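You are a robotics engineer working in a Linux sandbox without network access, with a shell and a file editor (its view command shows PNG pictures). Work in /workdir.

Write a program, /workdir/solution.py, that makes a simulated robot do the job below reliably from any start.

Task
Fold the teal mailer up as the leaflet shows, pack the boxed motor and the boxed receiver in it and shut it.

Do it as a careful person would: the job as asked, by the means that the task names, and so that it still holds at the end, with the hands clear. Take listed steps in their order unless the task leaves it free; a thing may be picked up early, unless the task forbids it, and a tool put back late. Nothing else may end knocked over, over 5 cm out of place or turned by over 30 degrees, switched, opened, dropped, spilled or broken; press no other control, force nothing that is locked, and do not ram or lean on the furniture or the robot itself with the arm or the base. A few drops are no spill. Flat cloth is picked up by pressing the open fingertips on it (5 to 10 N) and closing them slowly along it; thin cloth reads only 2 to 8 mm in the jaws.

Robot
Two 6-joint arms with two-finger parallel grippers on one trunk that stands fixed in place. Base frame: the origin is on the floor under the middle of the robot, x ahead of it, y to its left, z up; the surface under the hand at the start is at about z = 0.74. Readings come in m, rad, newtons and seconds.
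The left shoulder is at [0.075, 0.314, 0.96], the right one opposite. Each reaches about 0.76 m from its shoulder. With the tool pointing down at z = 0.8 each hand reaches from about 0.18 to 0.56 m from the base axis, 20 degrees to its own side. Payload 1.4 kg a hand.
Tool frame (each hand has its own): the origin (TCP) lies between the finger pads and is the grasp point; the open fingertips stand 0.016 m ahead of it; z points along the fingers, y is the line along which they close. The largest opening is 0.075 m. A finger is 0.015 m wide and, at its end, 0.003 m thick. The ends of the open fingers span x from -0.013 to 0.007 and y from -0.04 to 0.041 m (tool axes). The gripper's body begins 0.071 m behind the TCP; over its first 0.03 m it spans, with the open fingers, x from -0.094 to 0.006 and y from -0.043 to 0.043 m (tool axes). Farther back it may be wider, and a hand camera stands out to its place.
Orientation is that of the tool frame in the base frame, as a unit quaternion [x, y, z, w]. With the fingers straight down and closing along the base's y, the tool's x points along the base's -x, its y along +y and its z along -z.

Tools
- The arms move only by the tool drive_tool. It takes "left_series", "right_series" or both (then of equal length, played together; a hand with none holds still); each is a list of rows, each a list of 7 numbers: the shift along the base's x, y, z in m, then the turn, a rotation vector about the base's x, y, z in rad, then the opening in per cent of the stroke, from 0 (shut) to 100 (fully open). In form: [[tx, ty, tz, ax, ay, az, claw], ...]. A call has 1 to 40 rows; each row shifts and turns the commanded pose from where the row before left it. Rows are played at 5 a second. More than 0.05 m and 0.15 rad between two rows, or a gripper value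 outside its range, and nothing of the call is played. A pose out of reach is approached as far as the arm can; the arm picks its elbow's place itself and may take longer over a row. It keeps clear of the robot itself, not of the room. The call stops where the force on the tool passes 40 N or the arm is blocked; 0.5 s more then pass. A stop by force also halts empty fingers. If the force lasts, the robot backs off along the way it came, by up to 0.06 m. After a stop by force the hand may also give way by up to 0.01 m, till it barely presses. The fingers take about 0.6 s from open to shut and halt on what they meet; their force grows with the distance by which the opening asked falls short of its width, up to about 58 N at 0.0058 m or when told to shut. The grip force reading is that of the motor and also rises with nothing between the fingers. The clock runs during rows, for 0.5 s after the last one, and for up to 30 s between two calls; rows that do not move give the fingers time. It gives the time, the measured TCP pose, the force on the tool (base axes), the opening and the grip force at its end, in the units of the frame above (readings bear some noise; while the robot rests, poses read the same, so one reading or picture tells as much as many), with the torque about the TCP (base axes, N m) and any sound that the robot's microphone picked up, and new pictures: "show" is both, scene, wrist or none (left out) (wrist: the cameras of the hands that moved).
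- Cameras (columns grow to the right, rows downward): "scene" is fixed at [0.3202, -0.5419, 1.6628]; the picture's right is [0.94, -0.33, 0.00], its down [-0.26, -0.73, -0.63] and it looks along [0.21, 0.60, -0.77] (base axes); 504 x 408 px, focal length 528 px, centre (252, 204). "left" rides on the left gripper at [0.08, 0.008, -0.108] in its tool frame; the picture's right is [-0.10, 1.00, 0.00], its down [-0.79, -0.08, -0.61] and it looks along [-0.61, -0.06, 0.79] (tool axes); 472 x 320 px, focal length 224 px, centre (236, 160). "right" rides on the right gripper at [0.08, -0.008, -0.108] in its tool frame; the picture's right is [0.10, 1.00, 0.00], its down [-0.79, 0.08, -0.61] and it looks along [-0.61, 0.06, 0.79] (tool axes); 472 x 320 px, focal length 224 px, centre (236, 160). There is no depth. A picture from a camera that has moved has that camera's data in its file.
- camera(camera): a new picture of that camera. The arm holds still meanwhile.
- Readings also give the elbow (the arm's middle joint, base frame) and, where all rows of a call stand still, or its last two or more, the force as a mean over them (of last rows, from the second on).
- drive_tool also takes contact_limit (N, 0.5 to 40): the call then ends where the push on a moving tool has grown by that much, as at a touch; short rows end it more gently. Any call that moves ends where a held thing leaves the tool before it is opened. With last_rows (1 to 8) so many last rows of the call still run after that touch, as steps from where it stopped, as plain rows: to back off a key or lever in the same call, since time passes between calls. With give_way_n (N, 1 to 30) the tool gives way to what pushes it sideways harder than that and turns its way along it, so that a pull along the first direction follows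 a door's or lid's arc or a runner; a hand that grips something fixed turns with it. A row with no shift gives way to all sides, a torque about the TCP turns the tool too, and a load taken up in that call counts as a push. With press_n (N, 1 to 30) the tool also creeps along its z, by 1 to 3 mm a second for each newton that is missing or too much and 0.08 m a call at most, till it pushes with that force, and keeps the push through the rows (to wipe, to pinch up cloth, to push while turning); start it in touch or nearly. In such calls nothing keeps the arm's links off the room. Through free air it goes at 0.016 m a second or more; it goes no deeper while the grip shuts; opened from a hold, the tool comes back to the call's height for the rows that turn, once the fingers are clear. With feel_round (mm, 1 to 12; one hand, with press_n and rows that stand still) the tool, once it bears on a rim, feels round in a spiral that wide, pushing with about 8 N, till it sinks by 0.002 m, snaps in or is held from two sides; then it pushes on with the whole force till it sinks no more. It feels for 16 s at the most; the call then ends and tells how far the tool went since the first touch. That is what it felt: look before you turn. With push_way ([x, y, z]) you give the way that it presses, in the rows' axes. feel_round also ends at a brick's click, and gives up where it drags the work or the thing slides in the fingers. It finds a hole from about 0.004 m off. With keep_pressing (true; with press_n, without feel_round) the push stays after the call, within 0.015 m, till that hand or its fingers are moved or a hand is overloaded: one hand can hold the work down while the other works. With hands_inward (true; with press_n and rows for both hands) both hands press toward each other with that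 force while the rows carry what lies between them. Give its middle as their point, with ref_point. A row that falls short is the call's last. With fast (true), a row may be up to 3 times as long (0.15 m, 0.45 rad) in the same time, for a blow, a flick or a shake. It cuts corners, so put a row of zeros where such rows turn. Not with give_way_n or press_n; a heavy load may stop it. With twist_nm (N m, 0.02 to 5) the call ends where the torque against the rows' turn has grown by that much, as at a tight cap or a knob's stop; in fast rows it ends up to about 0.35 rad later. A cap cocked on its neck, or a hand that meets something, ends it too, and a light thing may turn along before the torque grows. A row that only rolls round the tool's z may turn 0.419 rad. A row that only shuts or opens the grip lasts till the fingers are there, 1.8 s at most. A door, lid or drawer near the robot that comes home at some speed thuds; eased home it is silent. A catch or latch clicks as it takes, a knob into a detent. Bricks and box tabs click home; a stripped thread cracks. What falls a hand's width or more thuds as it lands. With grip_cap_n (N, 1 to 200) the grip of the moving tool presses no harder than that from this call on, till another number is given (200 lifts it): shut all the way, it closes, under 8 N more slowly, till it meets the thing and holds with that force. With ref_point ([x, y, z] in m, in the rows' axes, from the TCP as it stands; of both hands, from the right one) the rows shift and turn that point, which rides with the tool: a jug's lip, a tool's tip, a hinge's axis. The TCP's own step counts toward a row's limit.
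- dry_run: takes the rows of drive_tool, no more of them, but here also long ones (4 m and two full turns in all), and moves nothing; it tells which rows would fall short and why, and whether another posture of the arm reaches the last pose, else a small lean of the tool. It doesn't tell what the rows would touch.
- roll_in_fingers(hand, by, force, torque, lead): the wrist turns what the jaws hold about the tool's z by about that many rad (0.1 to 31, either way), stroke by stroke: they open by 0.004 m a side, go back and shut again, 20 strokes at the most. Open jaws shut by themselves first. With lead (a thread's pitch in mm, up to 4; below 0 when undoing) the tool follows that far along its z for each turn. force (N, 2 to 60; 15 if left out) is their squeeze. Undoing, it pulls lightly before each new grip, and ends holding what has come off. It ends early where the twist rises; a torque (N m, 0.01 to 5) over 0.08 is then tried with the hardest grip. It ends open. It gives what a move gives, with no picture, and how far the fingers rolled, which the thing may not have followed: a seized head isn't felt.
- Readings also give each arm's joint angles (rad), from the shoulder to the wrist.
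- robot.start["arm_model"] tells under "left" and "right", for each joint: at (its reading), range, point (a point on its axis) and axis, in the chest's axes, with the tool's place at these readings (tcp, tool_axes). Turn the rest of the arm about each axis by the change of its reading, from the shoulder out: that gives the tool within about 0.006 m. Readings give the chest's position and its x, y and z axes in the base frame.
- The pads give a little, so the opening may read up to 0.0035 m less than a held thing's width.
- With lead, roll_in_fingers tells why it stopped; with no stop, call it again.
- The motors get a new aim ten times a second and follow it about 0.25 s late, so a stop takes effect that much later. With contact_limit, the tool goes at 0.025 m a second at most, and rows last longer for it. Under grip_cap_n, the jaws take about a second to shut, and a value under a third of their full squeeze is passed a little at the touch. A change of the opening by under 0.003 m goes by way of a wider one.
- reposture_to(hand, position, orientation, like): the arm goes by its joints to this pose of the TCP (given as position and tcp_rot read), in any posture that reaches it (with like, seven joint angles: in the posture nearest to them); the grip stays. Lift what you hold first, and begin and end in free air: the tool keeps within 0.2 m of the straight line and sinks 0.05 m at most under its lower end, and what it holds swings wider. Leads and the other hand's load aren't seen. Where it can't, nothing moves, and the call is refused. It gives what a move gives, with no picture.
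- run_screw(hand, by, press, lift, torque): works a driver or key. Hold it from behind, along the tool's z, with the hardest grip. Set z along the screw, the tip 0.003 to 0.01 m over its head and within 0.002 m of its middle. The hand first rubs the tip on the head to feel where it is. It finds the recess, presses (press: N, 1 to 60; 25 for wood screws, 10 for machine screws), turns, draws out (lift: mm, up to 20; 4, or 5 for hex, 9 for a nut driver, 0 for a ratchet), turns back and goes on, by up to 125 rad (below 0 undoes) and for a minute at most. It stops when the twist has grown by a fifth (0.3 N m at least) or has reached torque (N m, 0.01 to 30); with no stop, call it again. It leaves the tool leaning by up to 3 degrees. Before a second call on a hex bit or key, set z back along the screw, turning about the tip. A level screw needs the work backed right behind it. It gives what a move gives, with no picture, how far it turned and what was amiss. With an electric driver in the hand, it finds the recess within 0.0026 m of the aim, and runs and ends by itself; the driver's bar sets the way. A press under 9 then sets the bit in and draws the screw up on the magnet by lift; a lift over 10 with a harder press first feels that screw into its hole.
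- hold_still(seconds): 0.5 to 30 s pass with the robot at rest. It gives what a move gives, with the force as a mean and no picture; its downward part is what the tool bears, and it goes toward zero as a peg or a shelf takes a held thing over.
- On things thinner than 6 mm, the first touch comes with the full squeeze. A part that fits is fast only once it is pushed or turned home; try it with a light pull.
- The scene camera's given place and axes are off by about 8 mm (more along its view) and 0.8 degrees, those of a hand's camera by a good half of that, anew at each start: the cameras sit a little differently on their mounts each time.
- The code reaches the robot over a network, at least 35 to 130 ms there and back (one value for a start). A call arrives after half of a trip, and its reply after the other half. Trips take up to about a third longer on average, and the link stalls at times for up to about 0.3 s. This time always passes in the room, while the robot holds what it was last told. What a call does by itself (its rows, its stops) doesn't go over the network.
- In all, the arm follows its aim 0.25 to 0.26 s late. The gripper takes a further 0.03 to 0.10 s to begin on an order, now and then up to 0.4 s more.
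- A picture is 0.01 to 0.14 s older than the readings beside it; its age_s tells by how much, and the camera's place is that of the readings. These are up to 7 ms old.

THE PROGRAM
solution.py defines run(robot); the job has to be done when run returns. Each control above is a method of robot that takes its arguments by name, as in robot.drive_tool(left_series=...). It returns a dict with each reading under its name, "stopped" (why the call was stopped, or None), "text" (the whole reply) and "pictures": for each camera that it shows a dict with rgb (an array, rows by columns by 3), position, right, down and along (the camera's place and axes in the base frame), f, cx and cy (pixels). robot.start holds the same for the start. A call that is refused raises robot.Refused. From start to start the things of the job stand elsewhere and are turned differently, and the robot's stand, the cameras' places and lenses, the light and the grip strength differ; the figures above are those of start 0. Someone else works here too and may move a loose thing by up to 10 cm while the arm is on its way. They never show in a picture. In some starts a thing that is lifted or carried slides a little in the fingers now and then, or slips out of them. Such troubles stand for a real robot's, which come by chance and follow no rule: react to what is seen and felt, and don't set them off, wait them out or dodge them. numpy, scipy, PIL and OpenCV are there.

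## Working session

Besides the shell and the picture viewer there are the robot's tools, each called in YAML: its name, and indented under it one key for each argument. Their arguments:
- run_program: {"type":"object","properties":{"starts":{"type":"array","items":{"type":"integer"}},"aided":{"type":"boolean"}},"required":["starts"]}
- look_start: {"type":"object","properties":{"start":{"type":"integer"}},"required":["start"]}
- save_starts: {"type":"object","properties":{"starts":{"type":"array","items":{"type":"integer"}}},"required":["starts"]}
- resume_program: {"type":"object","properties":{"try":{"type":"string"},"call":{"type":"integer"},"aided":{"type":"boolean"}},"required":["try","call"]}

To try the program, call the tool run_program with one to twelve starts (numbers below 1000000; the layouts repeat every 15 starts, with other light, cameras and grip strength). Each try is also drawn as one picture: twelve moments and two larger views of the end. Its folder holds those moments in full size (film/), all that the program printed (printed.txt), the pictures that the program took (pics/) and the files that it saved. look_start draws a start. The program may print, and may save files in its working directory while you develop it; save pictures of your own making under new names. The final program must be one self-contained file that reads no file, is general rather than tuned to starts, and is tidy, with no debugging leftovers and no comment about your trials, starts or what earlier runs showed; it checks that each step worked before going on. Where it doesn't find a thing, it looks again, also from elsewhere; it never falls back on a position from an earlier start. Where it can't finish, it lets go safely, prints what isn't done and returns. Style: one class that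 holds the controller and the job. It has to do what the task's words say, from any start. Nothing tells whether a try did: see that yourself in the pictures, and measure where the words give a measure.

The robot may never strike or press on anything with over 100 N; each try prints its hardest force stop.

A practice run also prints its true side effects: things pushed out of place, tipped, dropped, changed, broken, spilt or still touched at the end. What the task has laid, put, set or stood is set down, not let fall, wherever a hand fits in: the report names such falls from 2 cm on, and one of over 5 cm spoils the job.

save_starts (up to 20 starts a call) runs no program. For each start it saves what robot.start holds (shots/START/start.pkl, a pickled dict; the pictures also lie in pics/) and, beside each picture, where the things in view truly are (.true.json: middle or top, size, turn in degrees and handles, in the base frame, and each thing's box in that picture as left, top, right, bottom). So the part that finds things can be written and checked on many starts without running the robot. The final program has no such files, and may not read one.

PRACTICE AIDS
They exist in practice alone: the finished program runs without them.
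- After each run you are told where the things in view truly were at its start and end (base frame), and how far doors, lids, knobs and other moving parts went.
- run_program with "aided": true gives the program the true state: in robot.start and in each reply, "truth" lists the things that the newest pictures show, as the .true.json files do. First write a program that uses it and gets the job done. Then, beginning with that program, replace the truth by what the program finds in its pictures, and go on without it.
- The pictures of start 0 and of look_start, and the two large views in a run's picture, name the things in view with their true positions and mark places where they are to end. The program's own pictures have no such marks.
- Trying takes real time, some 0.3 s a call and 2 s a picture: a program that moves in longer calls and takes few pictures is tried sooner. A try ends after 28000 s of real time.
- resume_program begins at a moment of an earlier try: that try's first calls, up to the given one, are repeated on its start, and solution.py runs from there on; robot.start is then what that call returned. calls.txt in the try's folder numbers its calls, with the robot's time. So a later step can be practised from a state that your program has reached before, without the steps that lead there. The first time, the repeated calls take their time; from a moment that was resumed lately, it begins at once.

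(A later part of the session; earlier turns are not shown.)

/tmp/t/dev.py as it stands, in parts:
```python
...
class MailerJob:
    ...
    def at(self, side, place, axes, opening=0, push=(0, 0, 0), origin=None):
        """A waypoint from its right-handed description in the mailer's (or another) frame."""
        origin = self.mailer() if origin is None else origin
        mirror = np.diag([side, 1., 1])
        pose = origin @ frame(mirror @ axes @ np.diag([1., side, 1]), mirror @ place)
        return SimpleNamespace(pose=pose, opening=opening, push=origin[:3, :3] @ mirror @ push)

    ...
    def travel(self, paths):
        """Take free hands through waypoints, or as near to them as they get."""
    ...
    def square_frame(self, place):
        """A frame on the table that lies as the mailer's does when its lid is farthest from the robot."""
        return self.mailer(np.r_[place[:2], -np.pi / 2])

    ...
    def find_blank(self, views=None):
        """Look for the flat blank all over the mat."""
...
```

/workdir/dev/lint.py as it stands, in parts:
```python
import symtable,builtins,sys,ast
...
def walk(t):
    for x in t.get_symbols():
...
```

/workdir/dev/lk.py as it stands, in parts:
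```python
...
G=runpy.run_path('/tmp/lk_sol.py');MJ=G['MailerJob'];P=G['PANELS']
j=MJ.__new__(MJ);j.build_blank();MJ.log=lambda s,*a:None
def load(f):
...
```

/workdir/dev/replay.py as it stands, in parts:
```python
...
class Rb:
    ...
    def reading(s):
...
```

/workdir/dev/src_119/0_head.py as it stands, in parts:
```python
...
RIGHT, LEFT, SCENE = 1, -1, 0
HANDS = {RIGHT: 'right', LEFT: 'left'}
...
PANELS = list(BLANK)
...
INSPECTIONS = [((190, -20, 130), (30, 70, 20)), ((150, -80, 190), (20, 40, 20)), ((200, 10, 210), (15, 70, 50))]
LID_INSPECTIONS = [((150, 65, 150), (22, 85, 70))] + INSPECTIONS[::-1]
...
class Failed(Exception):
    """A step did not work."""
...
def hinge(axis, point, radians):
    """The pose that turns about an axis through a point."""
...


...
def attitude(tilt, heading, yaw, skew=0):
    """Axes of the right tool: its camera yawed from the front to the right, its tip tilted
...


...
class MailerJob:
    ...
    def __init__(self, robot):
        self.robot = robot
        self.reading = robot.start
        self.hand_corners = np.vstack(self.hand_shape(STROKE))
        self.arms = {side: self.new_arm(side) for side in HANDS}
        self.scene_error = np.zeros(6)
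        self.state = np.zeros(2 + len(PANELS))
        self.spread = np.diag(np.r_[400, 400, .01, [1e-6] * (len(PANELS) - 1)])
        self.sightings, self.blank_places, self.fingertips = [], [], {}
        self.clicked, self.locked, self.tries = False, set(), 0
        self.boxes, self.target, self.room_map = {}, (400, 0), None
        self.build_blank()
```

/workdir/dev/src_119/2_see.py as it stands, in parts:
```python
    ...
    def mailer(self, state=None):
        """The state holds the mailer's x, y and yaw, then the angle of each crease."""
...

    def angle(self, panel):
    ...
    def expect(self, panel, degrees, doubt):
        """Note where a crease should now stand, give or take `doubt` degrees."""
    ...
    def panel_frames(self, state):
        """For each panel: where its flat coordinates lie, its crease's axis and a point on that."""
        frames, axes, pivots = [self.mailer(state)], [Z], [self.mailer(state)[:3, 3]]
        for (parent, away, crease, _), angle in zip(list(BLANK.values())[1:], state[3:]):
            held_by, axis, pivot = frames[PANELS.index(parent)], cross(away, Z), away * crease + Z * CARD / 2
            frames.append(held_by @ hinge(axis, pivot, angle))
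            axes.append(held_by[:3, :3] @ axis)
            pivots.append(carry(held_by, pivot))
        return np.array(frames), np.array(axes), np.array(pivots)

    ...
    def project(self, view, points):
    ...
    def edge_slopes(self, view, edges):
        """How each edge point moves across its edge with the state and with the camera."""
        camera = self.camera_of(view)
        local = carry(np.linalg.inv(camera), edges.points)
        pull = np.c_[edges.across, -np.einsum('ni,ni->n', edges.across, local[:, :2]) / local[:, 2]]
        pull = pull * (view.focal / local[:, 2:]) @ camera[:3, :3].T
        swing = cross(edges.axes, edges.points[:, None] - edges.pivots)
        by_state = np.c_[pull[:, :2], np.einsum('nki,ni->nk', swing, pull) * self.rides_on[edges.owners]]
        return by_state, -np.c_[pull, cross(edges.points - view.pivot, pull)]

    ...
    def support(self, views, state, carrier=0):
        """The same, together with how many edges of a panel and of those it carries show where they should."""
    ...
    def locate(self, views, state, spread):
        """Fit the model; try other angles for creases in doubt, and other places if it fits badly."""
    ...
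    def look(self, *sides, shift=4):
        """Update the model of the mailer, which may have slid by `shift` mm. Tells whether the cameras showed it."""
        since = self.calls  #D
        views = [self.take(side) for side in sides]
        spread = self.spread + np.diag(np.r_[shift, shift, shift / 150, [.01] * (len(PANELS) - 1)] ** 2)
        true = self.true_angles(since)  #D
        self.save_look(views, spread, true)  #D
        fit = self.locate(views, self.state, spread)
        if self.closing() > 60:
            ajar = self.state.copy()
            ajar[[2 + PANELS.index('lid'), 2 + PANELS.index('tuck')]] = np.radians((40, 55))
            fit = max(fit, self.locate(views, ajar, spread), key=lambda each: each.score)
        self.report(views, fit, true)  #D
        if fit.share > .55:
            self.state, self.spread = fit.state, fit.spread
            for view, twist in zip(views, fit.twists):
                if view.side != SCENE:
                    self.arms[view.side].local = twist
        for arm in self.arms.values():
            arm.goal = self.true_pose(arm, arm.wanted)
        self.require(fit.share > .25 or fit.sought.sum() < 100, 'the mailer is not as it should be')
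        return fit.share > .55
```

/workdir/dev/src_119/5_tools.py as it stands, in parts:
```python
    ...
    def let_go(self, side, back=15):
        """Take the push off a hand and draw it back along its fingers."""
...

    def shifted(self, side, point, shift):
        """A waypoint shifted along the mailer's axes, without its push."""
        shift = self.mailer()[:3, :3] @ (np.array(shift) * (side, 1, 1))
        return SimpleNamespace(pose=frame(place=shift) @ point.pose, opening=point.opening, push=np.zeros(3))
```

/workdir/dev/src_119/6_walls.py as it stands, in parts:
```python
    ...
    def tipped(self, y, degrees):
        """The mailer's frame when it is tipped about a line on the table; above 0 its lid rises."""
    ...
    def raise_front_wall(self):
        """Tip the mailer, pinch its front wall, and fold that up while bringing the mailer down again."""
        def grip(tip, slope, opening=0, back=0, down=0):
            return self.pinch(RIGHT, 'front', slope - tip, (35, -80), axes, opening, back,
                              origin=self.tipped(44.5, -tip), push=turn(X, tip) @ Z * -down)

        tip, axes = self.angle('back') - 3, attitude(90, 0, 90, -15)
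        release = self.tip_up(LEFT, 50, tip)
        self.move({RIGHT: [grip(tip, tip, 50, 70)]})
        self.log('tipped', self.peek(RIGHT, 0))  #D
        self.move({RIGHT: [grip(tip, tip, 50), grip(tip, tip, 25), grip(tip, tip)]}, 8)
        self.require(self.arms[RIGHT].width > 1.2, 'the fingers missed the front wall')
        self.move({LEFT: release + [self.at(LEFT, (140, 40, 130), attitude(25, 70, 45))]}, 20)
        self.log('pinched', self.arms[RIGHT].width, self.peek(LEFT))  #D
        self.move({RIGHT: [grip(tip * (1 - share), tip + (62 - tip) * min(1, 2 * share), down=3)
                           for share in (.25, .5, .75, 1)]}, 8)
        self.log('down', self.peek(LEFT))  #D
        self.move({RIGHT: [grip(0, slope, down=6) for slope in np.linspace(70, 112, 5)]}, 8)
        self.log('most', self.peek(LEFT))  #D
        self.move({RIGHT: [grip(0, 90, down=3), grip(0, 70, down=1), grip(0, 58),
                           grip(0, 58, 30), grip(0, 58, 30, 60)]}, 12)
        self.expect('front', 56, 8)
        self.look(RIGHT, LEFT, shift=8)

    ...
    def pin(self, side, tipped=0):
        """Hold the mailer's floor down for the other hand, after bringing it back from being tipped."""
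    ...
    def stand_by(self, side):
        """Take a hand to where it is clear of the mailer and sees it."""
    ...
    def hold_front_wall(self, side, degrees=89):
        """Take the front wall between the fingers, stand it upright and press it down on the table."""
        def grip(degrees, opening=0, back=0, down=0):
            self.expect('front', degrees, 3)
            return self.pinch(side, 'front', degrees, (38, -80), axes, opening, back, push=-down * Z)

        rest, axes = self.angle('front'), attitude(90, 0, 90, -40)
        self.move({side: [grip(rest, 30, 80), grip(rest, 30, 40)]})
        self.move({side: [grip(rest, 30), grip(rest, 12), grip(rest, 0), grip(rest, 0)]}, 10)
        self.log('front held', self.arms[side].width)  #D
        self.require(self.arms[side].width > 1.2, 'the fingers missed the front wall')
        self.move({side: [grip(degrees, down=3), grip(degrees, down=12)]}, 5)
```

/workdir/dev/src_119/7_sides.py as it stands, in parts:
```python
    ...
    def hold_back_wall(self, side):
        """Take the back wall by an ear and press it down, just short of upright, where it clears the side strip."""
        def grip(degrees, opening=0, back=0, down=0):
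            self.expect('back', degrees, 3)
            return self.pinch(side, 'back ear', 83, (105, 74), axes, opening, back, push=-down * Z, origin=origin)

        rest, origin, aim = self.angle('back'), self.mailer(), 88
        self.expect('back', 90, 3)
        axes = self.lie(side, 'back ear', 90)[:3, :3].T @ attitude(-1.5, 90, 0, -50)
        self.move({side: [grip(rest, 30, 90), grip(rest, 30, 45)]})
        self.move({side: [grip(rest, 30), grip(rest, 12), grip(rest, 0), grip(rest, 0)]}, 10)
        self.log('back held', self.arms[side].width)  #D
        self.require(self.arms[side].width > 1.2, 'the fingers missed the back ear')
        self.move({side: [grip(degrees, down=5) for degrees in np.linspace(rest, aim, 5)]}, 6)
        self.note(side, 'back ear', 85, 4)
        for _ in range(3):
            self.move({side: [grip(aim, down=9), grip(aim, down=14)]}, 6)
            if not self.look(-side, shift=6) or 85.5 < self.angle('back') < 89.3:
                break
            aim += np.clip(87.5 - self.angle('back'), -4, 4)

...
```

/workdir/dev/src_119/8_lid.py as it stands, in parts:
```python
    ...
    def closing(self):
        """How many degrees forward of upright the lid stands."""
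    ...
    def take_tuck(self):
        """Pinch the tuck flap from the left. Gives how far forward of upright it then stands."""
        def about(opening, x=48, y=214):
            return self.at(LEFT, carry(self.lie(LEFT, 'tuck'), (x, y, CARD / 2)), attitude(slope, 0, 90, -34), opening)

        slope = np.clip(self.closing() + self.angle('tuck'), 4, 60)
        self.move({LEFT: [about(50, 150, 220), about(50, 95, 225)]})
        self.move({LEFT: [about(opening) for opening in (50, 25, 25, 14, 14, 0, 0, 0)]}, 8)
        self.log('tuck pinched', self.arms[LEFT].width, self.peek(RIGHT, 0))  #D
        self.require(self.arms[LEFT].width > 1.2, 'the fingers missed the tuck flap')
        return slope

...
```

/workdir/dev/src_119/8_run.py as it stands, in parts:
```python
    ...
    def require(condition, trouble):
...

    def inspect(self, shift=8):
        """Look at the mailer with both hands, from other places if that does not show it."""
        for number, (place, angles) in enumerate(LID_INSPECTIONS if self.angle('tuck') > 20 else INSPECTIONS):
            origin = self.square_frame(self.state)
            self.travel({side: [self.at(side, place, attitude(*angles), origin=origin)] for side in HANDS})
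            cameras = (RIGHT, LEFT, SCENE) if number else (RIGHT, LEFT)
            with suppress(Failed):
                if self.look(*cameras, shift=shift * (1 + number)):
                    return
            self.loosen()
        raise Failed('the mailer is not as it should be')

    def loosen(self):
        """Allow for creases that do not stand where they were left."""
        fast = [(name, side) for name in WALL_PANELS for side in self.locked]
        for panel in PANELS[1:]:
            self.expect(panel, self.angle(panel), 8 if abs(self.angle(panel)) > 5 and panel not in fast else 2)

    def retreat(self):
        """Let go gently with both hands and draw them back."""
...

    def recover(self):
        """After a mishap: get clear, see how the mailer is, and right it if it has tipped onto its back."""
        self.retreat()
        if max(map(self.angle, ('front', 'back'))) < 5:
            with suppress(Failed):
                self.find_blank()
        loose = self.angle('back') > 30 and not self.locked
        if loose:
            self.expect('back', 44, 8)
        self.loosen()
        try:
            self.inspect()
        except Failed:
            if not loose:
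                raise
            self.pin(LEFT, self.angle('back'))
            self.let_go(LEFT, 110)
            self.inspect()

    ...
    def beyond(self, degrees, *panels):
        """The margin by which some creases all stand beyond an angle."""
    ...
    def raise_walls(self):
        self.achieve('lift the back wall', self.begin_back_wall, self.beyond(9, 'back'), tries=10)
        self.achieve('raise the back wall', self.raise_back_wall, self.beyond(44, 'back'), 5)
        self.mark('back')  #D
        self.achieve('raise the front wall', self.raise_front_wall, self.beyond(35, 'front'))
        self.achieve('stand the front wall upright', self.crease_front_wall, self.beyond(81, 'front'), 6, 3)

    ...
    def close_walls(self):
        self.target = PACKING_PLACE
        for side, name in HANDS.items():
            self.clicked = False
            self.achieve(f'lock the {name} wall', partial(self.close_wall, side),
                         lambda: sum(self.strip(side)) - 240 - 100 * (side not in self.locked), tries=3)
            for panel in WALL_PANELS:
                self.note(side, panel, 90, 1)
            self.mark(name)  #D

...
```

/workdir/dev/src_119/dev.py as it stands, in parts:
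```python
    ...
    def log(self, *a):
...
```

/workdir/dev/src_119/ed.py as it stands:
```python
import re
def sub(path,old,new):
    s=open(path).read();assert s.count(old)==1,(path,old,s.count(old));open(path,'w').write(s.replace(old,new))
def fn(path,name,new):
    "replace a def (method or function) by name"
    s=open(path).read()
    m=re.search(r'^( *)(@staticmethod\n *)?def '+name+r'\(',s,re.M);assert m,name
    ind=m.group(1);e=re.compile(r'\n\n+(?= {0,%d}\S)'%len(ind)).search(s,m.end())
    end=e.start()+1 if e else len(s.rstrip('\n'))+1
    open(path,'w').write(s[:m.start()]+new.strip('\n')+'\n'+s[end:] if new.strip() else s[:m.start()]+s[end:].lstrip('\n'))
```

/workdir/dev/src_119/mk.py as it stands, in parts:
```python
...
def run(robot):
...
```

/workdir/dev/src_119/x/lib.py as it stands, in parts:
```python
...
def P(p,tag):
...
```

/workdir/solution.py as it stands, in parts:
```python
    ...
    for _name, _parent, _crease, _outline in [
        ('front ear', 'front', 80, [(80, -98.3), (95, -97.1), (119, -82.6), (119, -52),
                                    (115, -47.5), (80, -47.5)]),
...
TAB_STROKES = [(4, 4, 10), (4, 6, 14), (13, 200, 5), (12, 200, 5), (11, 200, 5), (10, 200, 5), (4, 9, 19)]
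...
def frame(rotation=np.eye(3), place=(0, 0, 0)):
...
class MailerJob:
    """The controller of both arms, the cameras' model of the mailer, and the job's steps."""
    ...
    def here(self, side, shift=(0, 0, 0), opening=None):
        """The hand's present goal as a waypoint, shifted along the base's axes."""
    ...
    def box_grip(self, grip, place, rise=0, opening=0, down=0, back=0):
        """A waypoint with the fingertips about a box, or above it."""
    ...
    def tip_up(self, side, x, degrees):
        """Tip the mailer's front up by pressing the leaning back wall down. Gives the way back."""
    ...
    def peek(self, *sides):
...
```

```bash
cd /workdir/src; cat x/abort.py; cat 9_tail.py; python3 - <<'E'
from ed import *
sub('2_see.py',"""        frames, axes, pivots = [self.mailer(state)], [Z], [self.mailer(state)[:3, 3]]
""","""        origin = self.mailer(state)
        floor = origin @ hinge(X, Y * 44.5, -state[2 + PANELS.index('back')]) if self.fallen else origin
        frames, axes, pivots = [floor], [Z], [origin[:3, 3]]
""")
sub('2_see.py',"""        by_state = np.c_[pull[:, :2], np.einsum('nki,ni->nk', swing, pull) * self.rides_on[edges.owners]]
""","""        follows = self.rides_on[edges.owners] - self.fallen * np.eye(len(PANELS))[PANELS.index('back')]
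        by_state = np.c_[pull[:, :2], np.einsum('nki,ni->nk', swing, pull) * follows]
""")
sub('2_see.py',"""        fit = self.locate(views, self.state, spread)
        if self.closing() > 60:
""","""        self.fallen = False
        fit = self.locate(views, self.state, spread)
        if fit.share < .75 and 30 < self.angle('back') < 70 and not self.locked:
            self.fallen = True
            other = self.locate(views, self.state, spread)
            self.log('fallen?', fit.score, fit.share, other.score, other.share)  #D
            self.fallen = other.score > fit.score and other.share > .55
            fit = other if self.fallen else fit
        if self.closing() > 60:
""")
sub('2_see.py',"""        self.require(fit.share > .25 or""","""        self.require(not self.fallen, 'the blank has tipped onto its back wall')
        self.require(fit.share > .25 or""")
sub('0_head.py',"self.clicked, self.locked, self.tries = False, set(), 0","self.clicked, self.fallen, self.locked, self.tries = False, False, set(), 0")
sub('dev.py',"    clicked = False\n","    clicked = False\n    fallen = False\n")
fn('8_run.py','inspect','''    def inspect(self, shift=8):
        """Look at the mailer with both hands, from other places if that does not show it; right it if it has tipped."""
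        places = LID_INSPECTIONS if self.angle('tuck') > 20 else INSPECTIONS
        for number, (place, angles) in enumerate(places + places[:1]):
            origin = self.square_frame(self.state)
            self.travel({side: [self.at(side, place, attitude(*angles), origin=origin)] for side in HANDS})
            cameras = (RIGHT, LEFT, SCENE) if number else (RIGHT, LEFT)
            with suppress(Failed):
                if self.look(*cameras, shift=shift * (1 + number)):
                    return
            if self.fallen:
                self.stand_by(RIGHT)
                self.pin(LEFT, self.angle('back'))
                self.let_go(LEFT, 110)
            self.loosen()
        raise Failed('the mailer is not as it should be')
''')
fn('8_run.py','recover','''    def recover(self):
        """After a mishap: get clear and see how the mailer is."""
        self.retreat()
        if max(map(self.angle, ('front', 'back'))) < 5:
            with suppress(Failed):
                self.find_blank()
        if self.angle('back') > 30 and not self.locked:
            self.expect('back', 44, 8)
        self.loosen()
        self.inspect()
''')
sub('8_run.py',"self.beyond(81, 'front'), 6, 3)","self.beyond(80, 'front'), 5, 3)")
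sub('5_tools.py',"""    def shifted(self""",'''    def require_card(self, side, name):
        """Make sure that the shut fingers have card between them."""
        self.require(self.arms[side].width > .9, f'the fingers missed the {name}')

    def shifted(self''')
sub('6_walls.py',"self.require(self.arms[side].width > 1.2, 'the fingers missed the front wall')","self.require_card(side, 'front wall')")
sub('6_walls.py',"self.require(self.arms[RIGHT].width > 1.2, 'the fingers missed the front wall')","self.require_card(RIGHT, 'front wall')")
sub('7_sides.py',"self.require(self.arms[side].width > 1.2, 'the fingers missed the back ear')","self.require_card(side, 'back ear')")
sub('8_lid.py',"self.require(self.arms[LEFT].width > 1.2, 'the fingers missed the tuck flap')","self.require_card(LEFT, 'tuck flap')")
E
cat mk.py
```

```text
def exp(job):
    mode = int(abs(job.reading['right_position'][2]) * 1e4 + abs(job.reading['left_position'][1]) * 1e4) % 8
    job.log('INJECT', mode)
    steer, state = job.steer, {'n': 0}
    def my_steer(paths, *a):
        state['n'] += 1
        if state['n'] == 2 and mode < 3:
            steer({s: p[:mode + 1] for s, p in paths.items()}, *a)
            raise Failed('injected')
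        return steer(paths, *a)
    job.steer = my_steer
    MailerJob.mark = lambda self, name: self.log('MARK', name, 't=%.0f' % self.reading['time_s'])
    job.run()

def run(robot):
    MailerJob(robot).run()
#!/usr/bin/env python3
"""mk.py final | mk.py [exp.py] [RUN mark]"""
import sys,glob,base64,zlib,os,pickle
os.chdir('/workdir/src');a=sys.argv[1:]
parts=sorted(glob.glob('[0-8]*_*.py'));body='\n'.join(open(p).read().strip('\n')+'\n' for p in parts)+'\n'
if a==['final']:
    s=''.join(l for l in (body+open('9_tail.py').read()).splitlines(True) if not l.rstrip().endswith('#D'))
else:
    s=body+open('dev.py').read()
    if a and a[0].endswith('.py'): s+='\n'+open('x/lib.py').read()+open('x/'+a.pop(0)).read()
    else: s+='\ndef exp(job): job.run()\n'
    if a:
        d=glob.glob(f'/workdir/runs/{a[0]}*')[0];raw=open(f'{d}/mark_{a[1]}.pkl','rb').read()
        s+=f'''
def run(robot):
    import pickle,zlib,base64
    job=MailerJob.__new__(MailerJob);vars(job).update(pickle.loads(zlib.decompress(base64.b64decode({base64.b64encode(zlib.compress(raw))!r}))))
    job.robot,job.reading=robot,robot.start;job.build_blank();job.hand_corners=np.vstack(job.hand_shape(STROKE))
    for arm in job.arms.values(): arm.limits[2]=ELBOW_RANGE
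    for arm in job.arms.values(): job.read_arm(arm)
    exp(job)
'''
        print('resume',d[9:],pickle.loads(raw)['calls'])
    else: s+='\ndef run(robot):\n    exp(MailerJob(robot))\n'
compile(s,'solution.py','exec')
open(os.environ.get('OUT','/workdir/solution.py'),'w').write(s)
```

```bash
cd /workdir/src; cat > x/chaos_t.py <<'E'
def exp(job):
    me = np.r_[job.reading['left_position'], job.reading['right_position']]
    mode = min(MODES, key=lambda m: np.abs(me - MODES[m]).sum())
    job.log('INJECT', mode)
    MailerJob.mark = lambda self, name: self.log('MARK', name, 't=%.0f' % self.reading['time_s'])
    import inspect as ins

    def after(name, extra):
        old = getattr(job, name)
        def new(*a, **k):
            setattr(job, name, old)
            r = old(*a, **k); extra(); return r
        new.__name__ = name
        setattr(job, name, new)

    def tip():
        job.move({LEFT: [job.at(LEFT, (40, 50, 140), attitude(14, 45, 70))]})
        rel = job.tip_up(LEFT, 28, job.angle('back') - 5)
        job.move({LEFT: rel + [job.at(LEFT, (35, 65, 125), attitude(14, 60, 50))]}, 15)
        job.stand_by(LEFT)
        job.log('TIPPED', job.peek(0))

    def fail_in(func, n, side=None, act=None):
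        move, st = job.move, {'n': 0}
        def new(*a, **k):
            r = move(*a, **k)
            f = ins.stack(0)[1]
            if f.function == func and (side is None or f.frame.f_locals.get('side') == side):
                st['n'] += 1
                if st['n'] == n:
                    if act: act(f.frame.f_locals)
                    else: raise Failed('injected')
            return r
        job.move = new

    def no_strokes(which):
        old = job.seat_tab
        def new(side):
            keep = TAB_STROKES[:]
            if side == which:
                job.seat_tab = old; del TAB_STROKES[:]
            old(side); TAB_STROKES[:] = keep
        job.seat_tab = new

    def drop(x):
        def act(L):
            s = L['side']
            job.move({s: [job.box_grip(L['square'], L['inside'](s * x), 85)]}, 20)
            job.move({s: [job.here(s, opening=70)] * 4}); job.move({s: [job.here(s, opening=0)] * 5})
        return act

    if mode == 'tip2': after('raise_walls', tip)
    if mode == 'tip3': after('fold_all_ears', lambda: (tip(), job.inspect()))
    if mode == 'tip4': after('lift_strips', tip)
    if mode == 'wrap': fail_in('wrap_strip', 3)
    if mode == 'seatR': fail_in('seat_tab', 1)
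    if mode == 'noclickL': no_strokes(LEFT)
    if mode == 'noclickR': no_strokes(RIGHT)
    if mode == 'tuck': fail_in('crease_tuck', 1)
    if mode == 'rim': fail_in('stow_box', 1, act=drop(78))
    if mode == 'rim2': fail_in('stow_box', 1, act=drop(88))
    if mode == 'rimR': fail_in('stow_box', 1, RIGHT, act=drop(72))
    if mode == 'ear': fail_in('fold_ear', 3)
    if mode == 'front': fail_in('raise_front_wall', 3)
    if mode == 'strip': fail_in('lift_strip', 4)
    job.run()
E
cat > ../dev/chaos.py <<'E'
#!/usr/bin/env python3
"chaos.py start:mode ... builds the injection test"
import sys,pickle,os
M={}
for a in sys.argv[1:]:
    s,m=a.split(':');r=pickle.load(open(f'/workdir/shots/{s}/start.pkl','rb'));M[m]=list(r['left_position'])+list(r['right_position'])
os.chdir('/workdir/src');open('x/chaos.py','w').write(f'MODES={M}\n'+open('x/chaos_t.py').read());os.system('./mk.py chaos.py')
E
python3 ../dev/chaos.py 200:tip2 201:tip3 202:tip4 204:wrap 205:seatR 206:noclickL 207:rim 209:front; python3 ../dev/lint.py ../solution.py | grep -v unused
cd ../dev; python3 - <<'E'
from lk import *
import time
for f in ('/tmp/t/rp300/look_169.pkl','/tmp/t/rp300/look_155.pkl','/tmp/t/rp300/look_144.pkl'):
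  for fl in (False,True):
    views,state,spread,true=load(f);state[2+P.index('front')]=np.radians(82);state[2+P.index(('front ear',1))]=0
    j.fallen=fl;t=time.time();fit=j.locate(views,state,spread)
    print(f[-7:],fl,round(fit.score),round(fit.share,2),fit.state[:2].round(),np.degrees(fit.state[2:8]).round(),round(time.time()-t,1))
E
```

```text
169.pkl False 503 0.59 [357.  87.] [293.  78.  -1.  11.  -0.  11.] 2.6
169.pkl True 401 0.53 [355.  86.] [293. -48.  44.  10.  -0. -30.] 2.5
155.pkl False 335 0.69 [399.  47.] [300.  82.  45.  12.  -1.   0.] 0.4
155.pkl True 266 0.33 [367.  33.] [297.  82.  69.  12.  -1.  -2.] 1.1
144.pkl False 1029 0.88 [407.   2.] [271.  81.  46.  12.  -1.  -0.] 0.3
144.pkl True 467 0.13 [351.  28.] [261.  98.  48.  70.   0.  -0.] 2.4
```

```bash
cd /tmp/t/rp300; python3 -c "
import cv2,numpy as np
a=[cv2.imread(f) for f in ('v169_r.jpg','v169_l.jpg')]
cv2.imwrite('/workdir/pics/a.png',cv2.resize(np.hstack(a),None,fx=.7,fy=.7))"; cd /workdir/dev; python3 - <<'E'
from lk import *
for fr in (60,70,82,90):
    views,state,spread,true=load('/tmp/t/rp300/look_169.pkl');state[2+P.index('front')]=np.radians(fr);state[2+P.index(('front ear',1))]=0
    j.fallen=True;fit=j.fit(views,state,spread)
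    print(fr,round(j.support(views,fit.state)),round(fit.share,2),fit.state[:2].round(),np.degrees(fit.state[2:]).round())
print(np.degrees(np.sqrt(np.diag(spread))[2:]).round())
E
```

```text
60 270 0.48 [356.  85.] [293.  60.  45.  10.  -0.   0.  23.  -0.  -1.  -0.  -0.  -0.   1.   0.
  -1.  -1.  -0.]
70 266 0.45 [356.  85.] [293.  71.  44.  10.  -0.  -1.  23.  -0.  -1.  -0.  -0.  -0.   1.   0.
  -1.  -1.  -0.]
82 265 0.45 [356.  86.] [293.  79.  45.  10.  -0.  -7.  23.  -0.  -1.  -0.  -0.  -0.   1.   0.
  -1.  -1.  -0.]
90 261 0.42 [355.  86.] [293.  93.  44.  10.  -0.  -0.  23.  -0.  -0.  -0.  -0.  -0.   1.   0.
  -1.  -1.  -0.]
[3. 5. 1. 1. 1. 8. 1. 1. 1. 1. 1. 1. 1. 1. 1. 1. 2.]
```

View /workdir/pics/a.png

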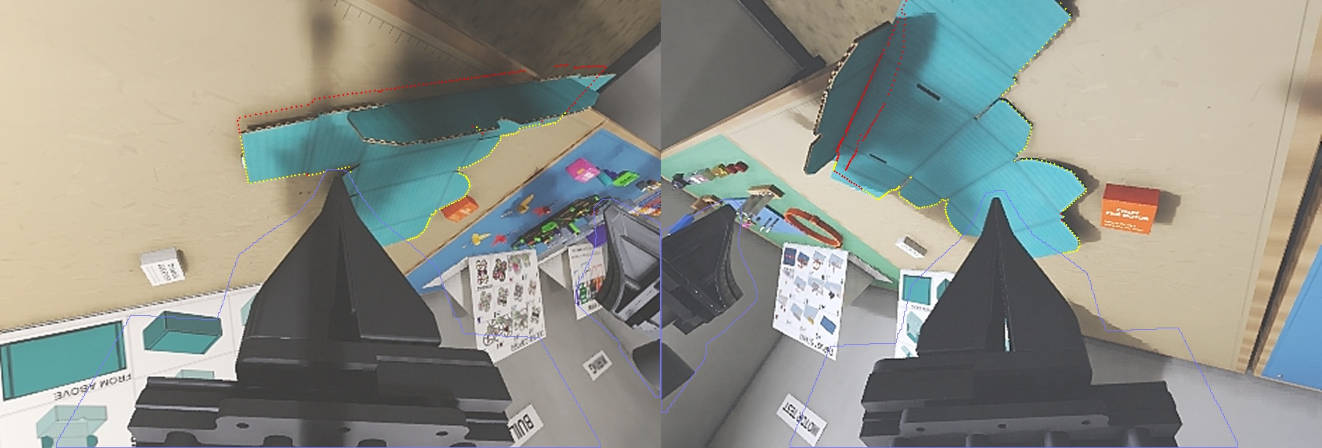

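```bash
cd /workdir/dev; python3 - <<'E'
from lk import *
for n in (162,169):
 for fl in (False,True):
    views,state,spread,true=load(f'/tmp/t/rp300/look_{n}.pkl');state[2+P.index('front')]=np.radians(82);state[2+P.index(('front ear',1))]=0
    spread[4,4]=.14**2
    j.fallen=fl;fit=j.locate(views,state,spread)
    print(n,fl,round(fit.score),round(fit.share,2),fit.state[:2].round(),np.degrees(fit.state[2:9]).round())
E
python3 v.py 117_start300 1 3 $(ls ../runs/117_start300/pics/*.png | xargs -n1 basename | sed 's/.png//' | awk -F_ '$1>172 && $1<215' | head -6)
```

```text
162 False 329 0.97 [358.  80.] [292.  82.  44.  11.  -0.   0.  23.]
162 True 157 0.38 [456.  45.] [400.  77.  65.  12.  -1.  -3.  88.]
169 False 498 0.57 [357.  87.] [293.  79.  -1.  11.  -0.   4.  23.]
169 True 424 0.58 [356.  86.] [293. -36.  40.  10.  -0. -23.  23.]
```

View /workdir/pics/a.png

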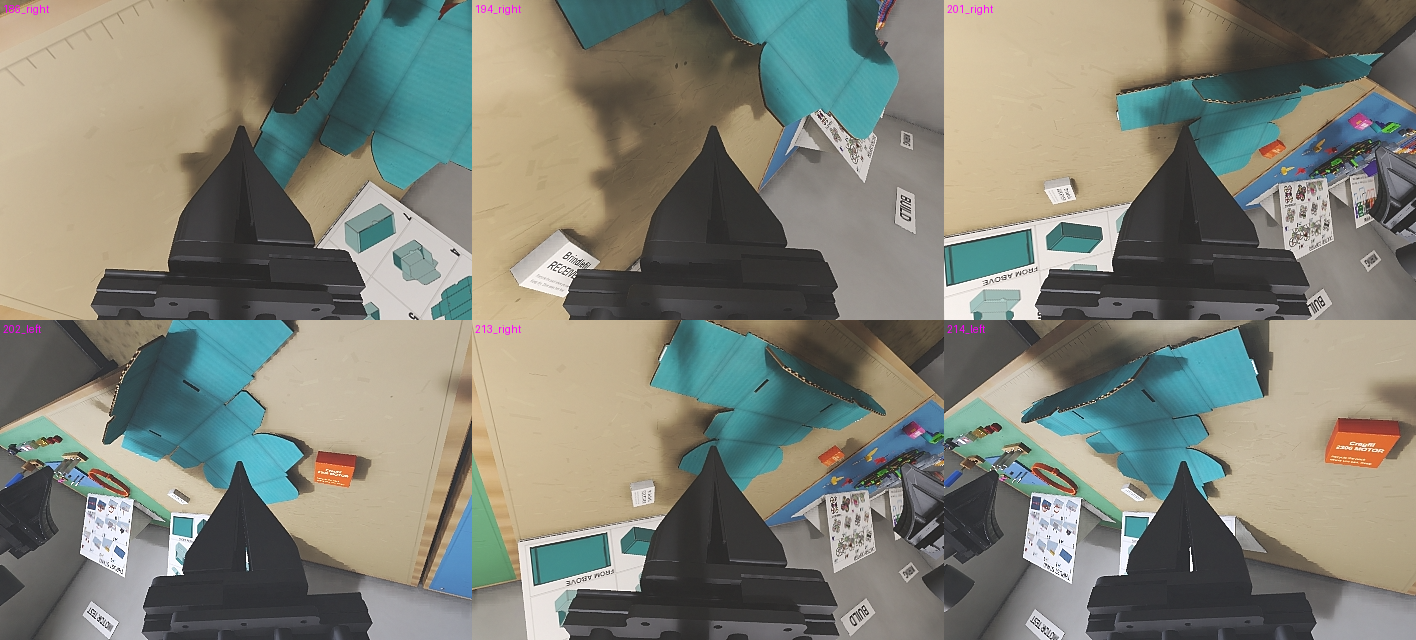

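```bash
cd /workdir/dev; python3 - <<'E'
from lk import *
import cv2
views,state,spread,true=load(f'/tmp/t/rp300/look_169.pkl');state[2+P.index('front')]=np.radians(82);state[2+P.index(('front ear',1))]=0
spread[4,4]=.14**2
j.fallen=True;fit=j.fit(views,state,spread);ims=[]
print(np.degrees(fit.state[2:]).round(),fit.found,fit.sought)
for v in views:
    im=cv2.resize(np.uint8(v.rgb[...,::-1]),None,fx=1.5,fy=1.5)
    for pose,(*_,o) in zip(j.panel_frames(fit.state)[0],G['BLANK'].values()):
        cv2.polylines(im,[np.int32(j.project(v,G['carry'](pose,np.c_[o,np.full(len(o),1.5)]))*1.5)],True,(0,0,255))
    ims.append(im)
cv2.imwrite('/workdir/pics/a.png',np.hstack(ims))
E
```

```text
[293.  78.  42.  10.  -0.  -6.  23.  -0.  -1.  -0.  -0.  -0.   1.   0.
  -0.  -1.  -0.] [ 1.  3.  3.  3. 31.  6. 19. 17.  4.  0. 20.  0. 18. 28.  6.  1. 15.] [  1. 115.   3.   4.  32.  30.  19.  17.   5.   0.  36.  41.  18.  28.
  14.   2.  30.]
```

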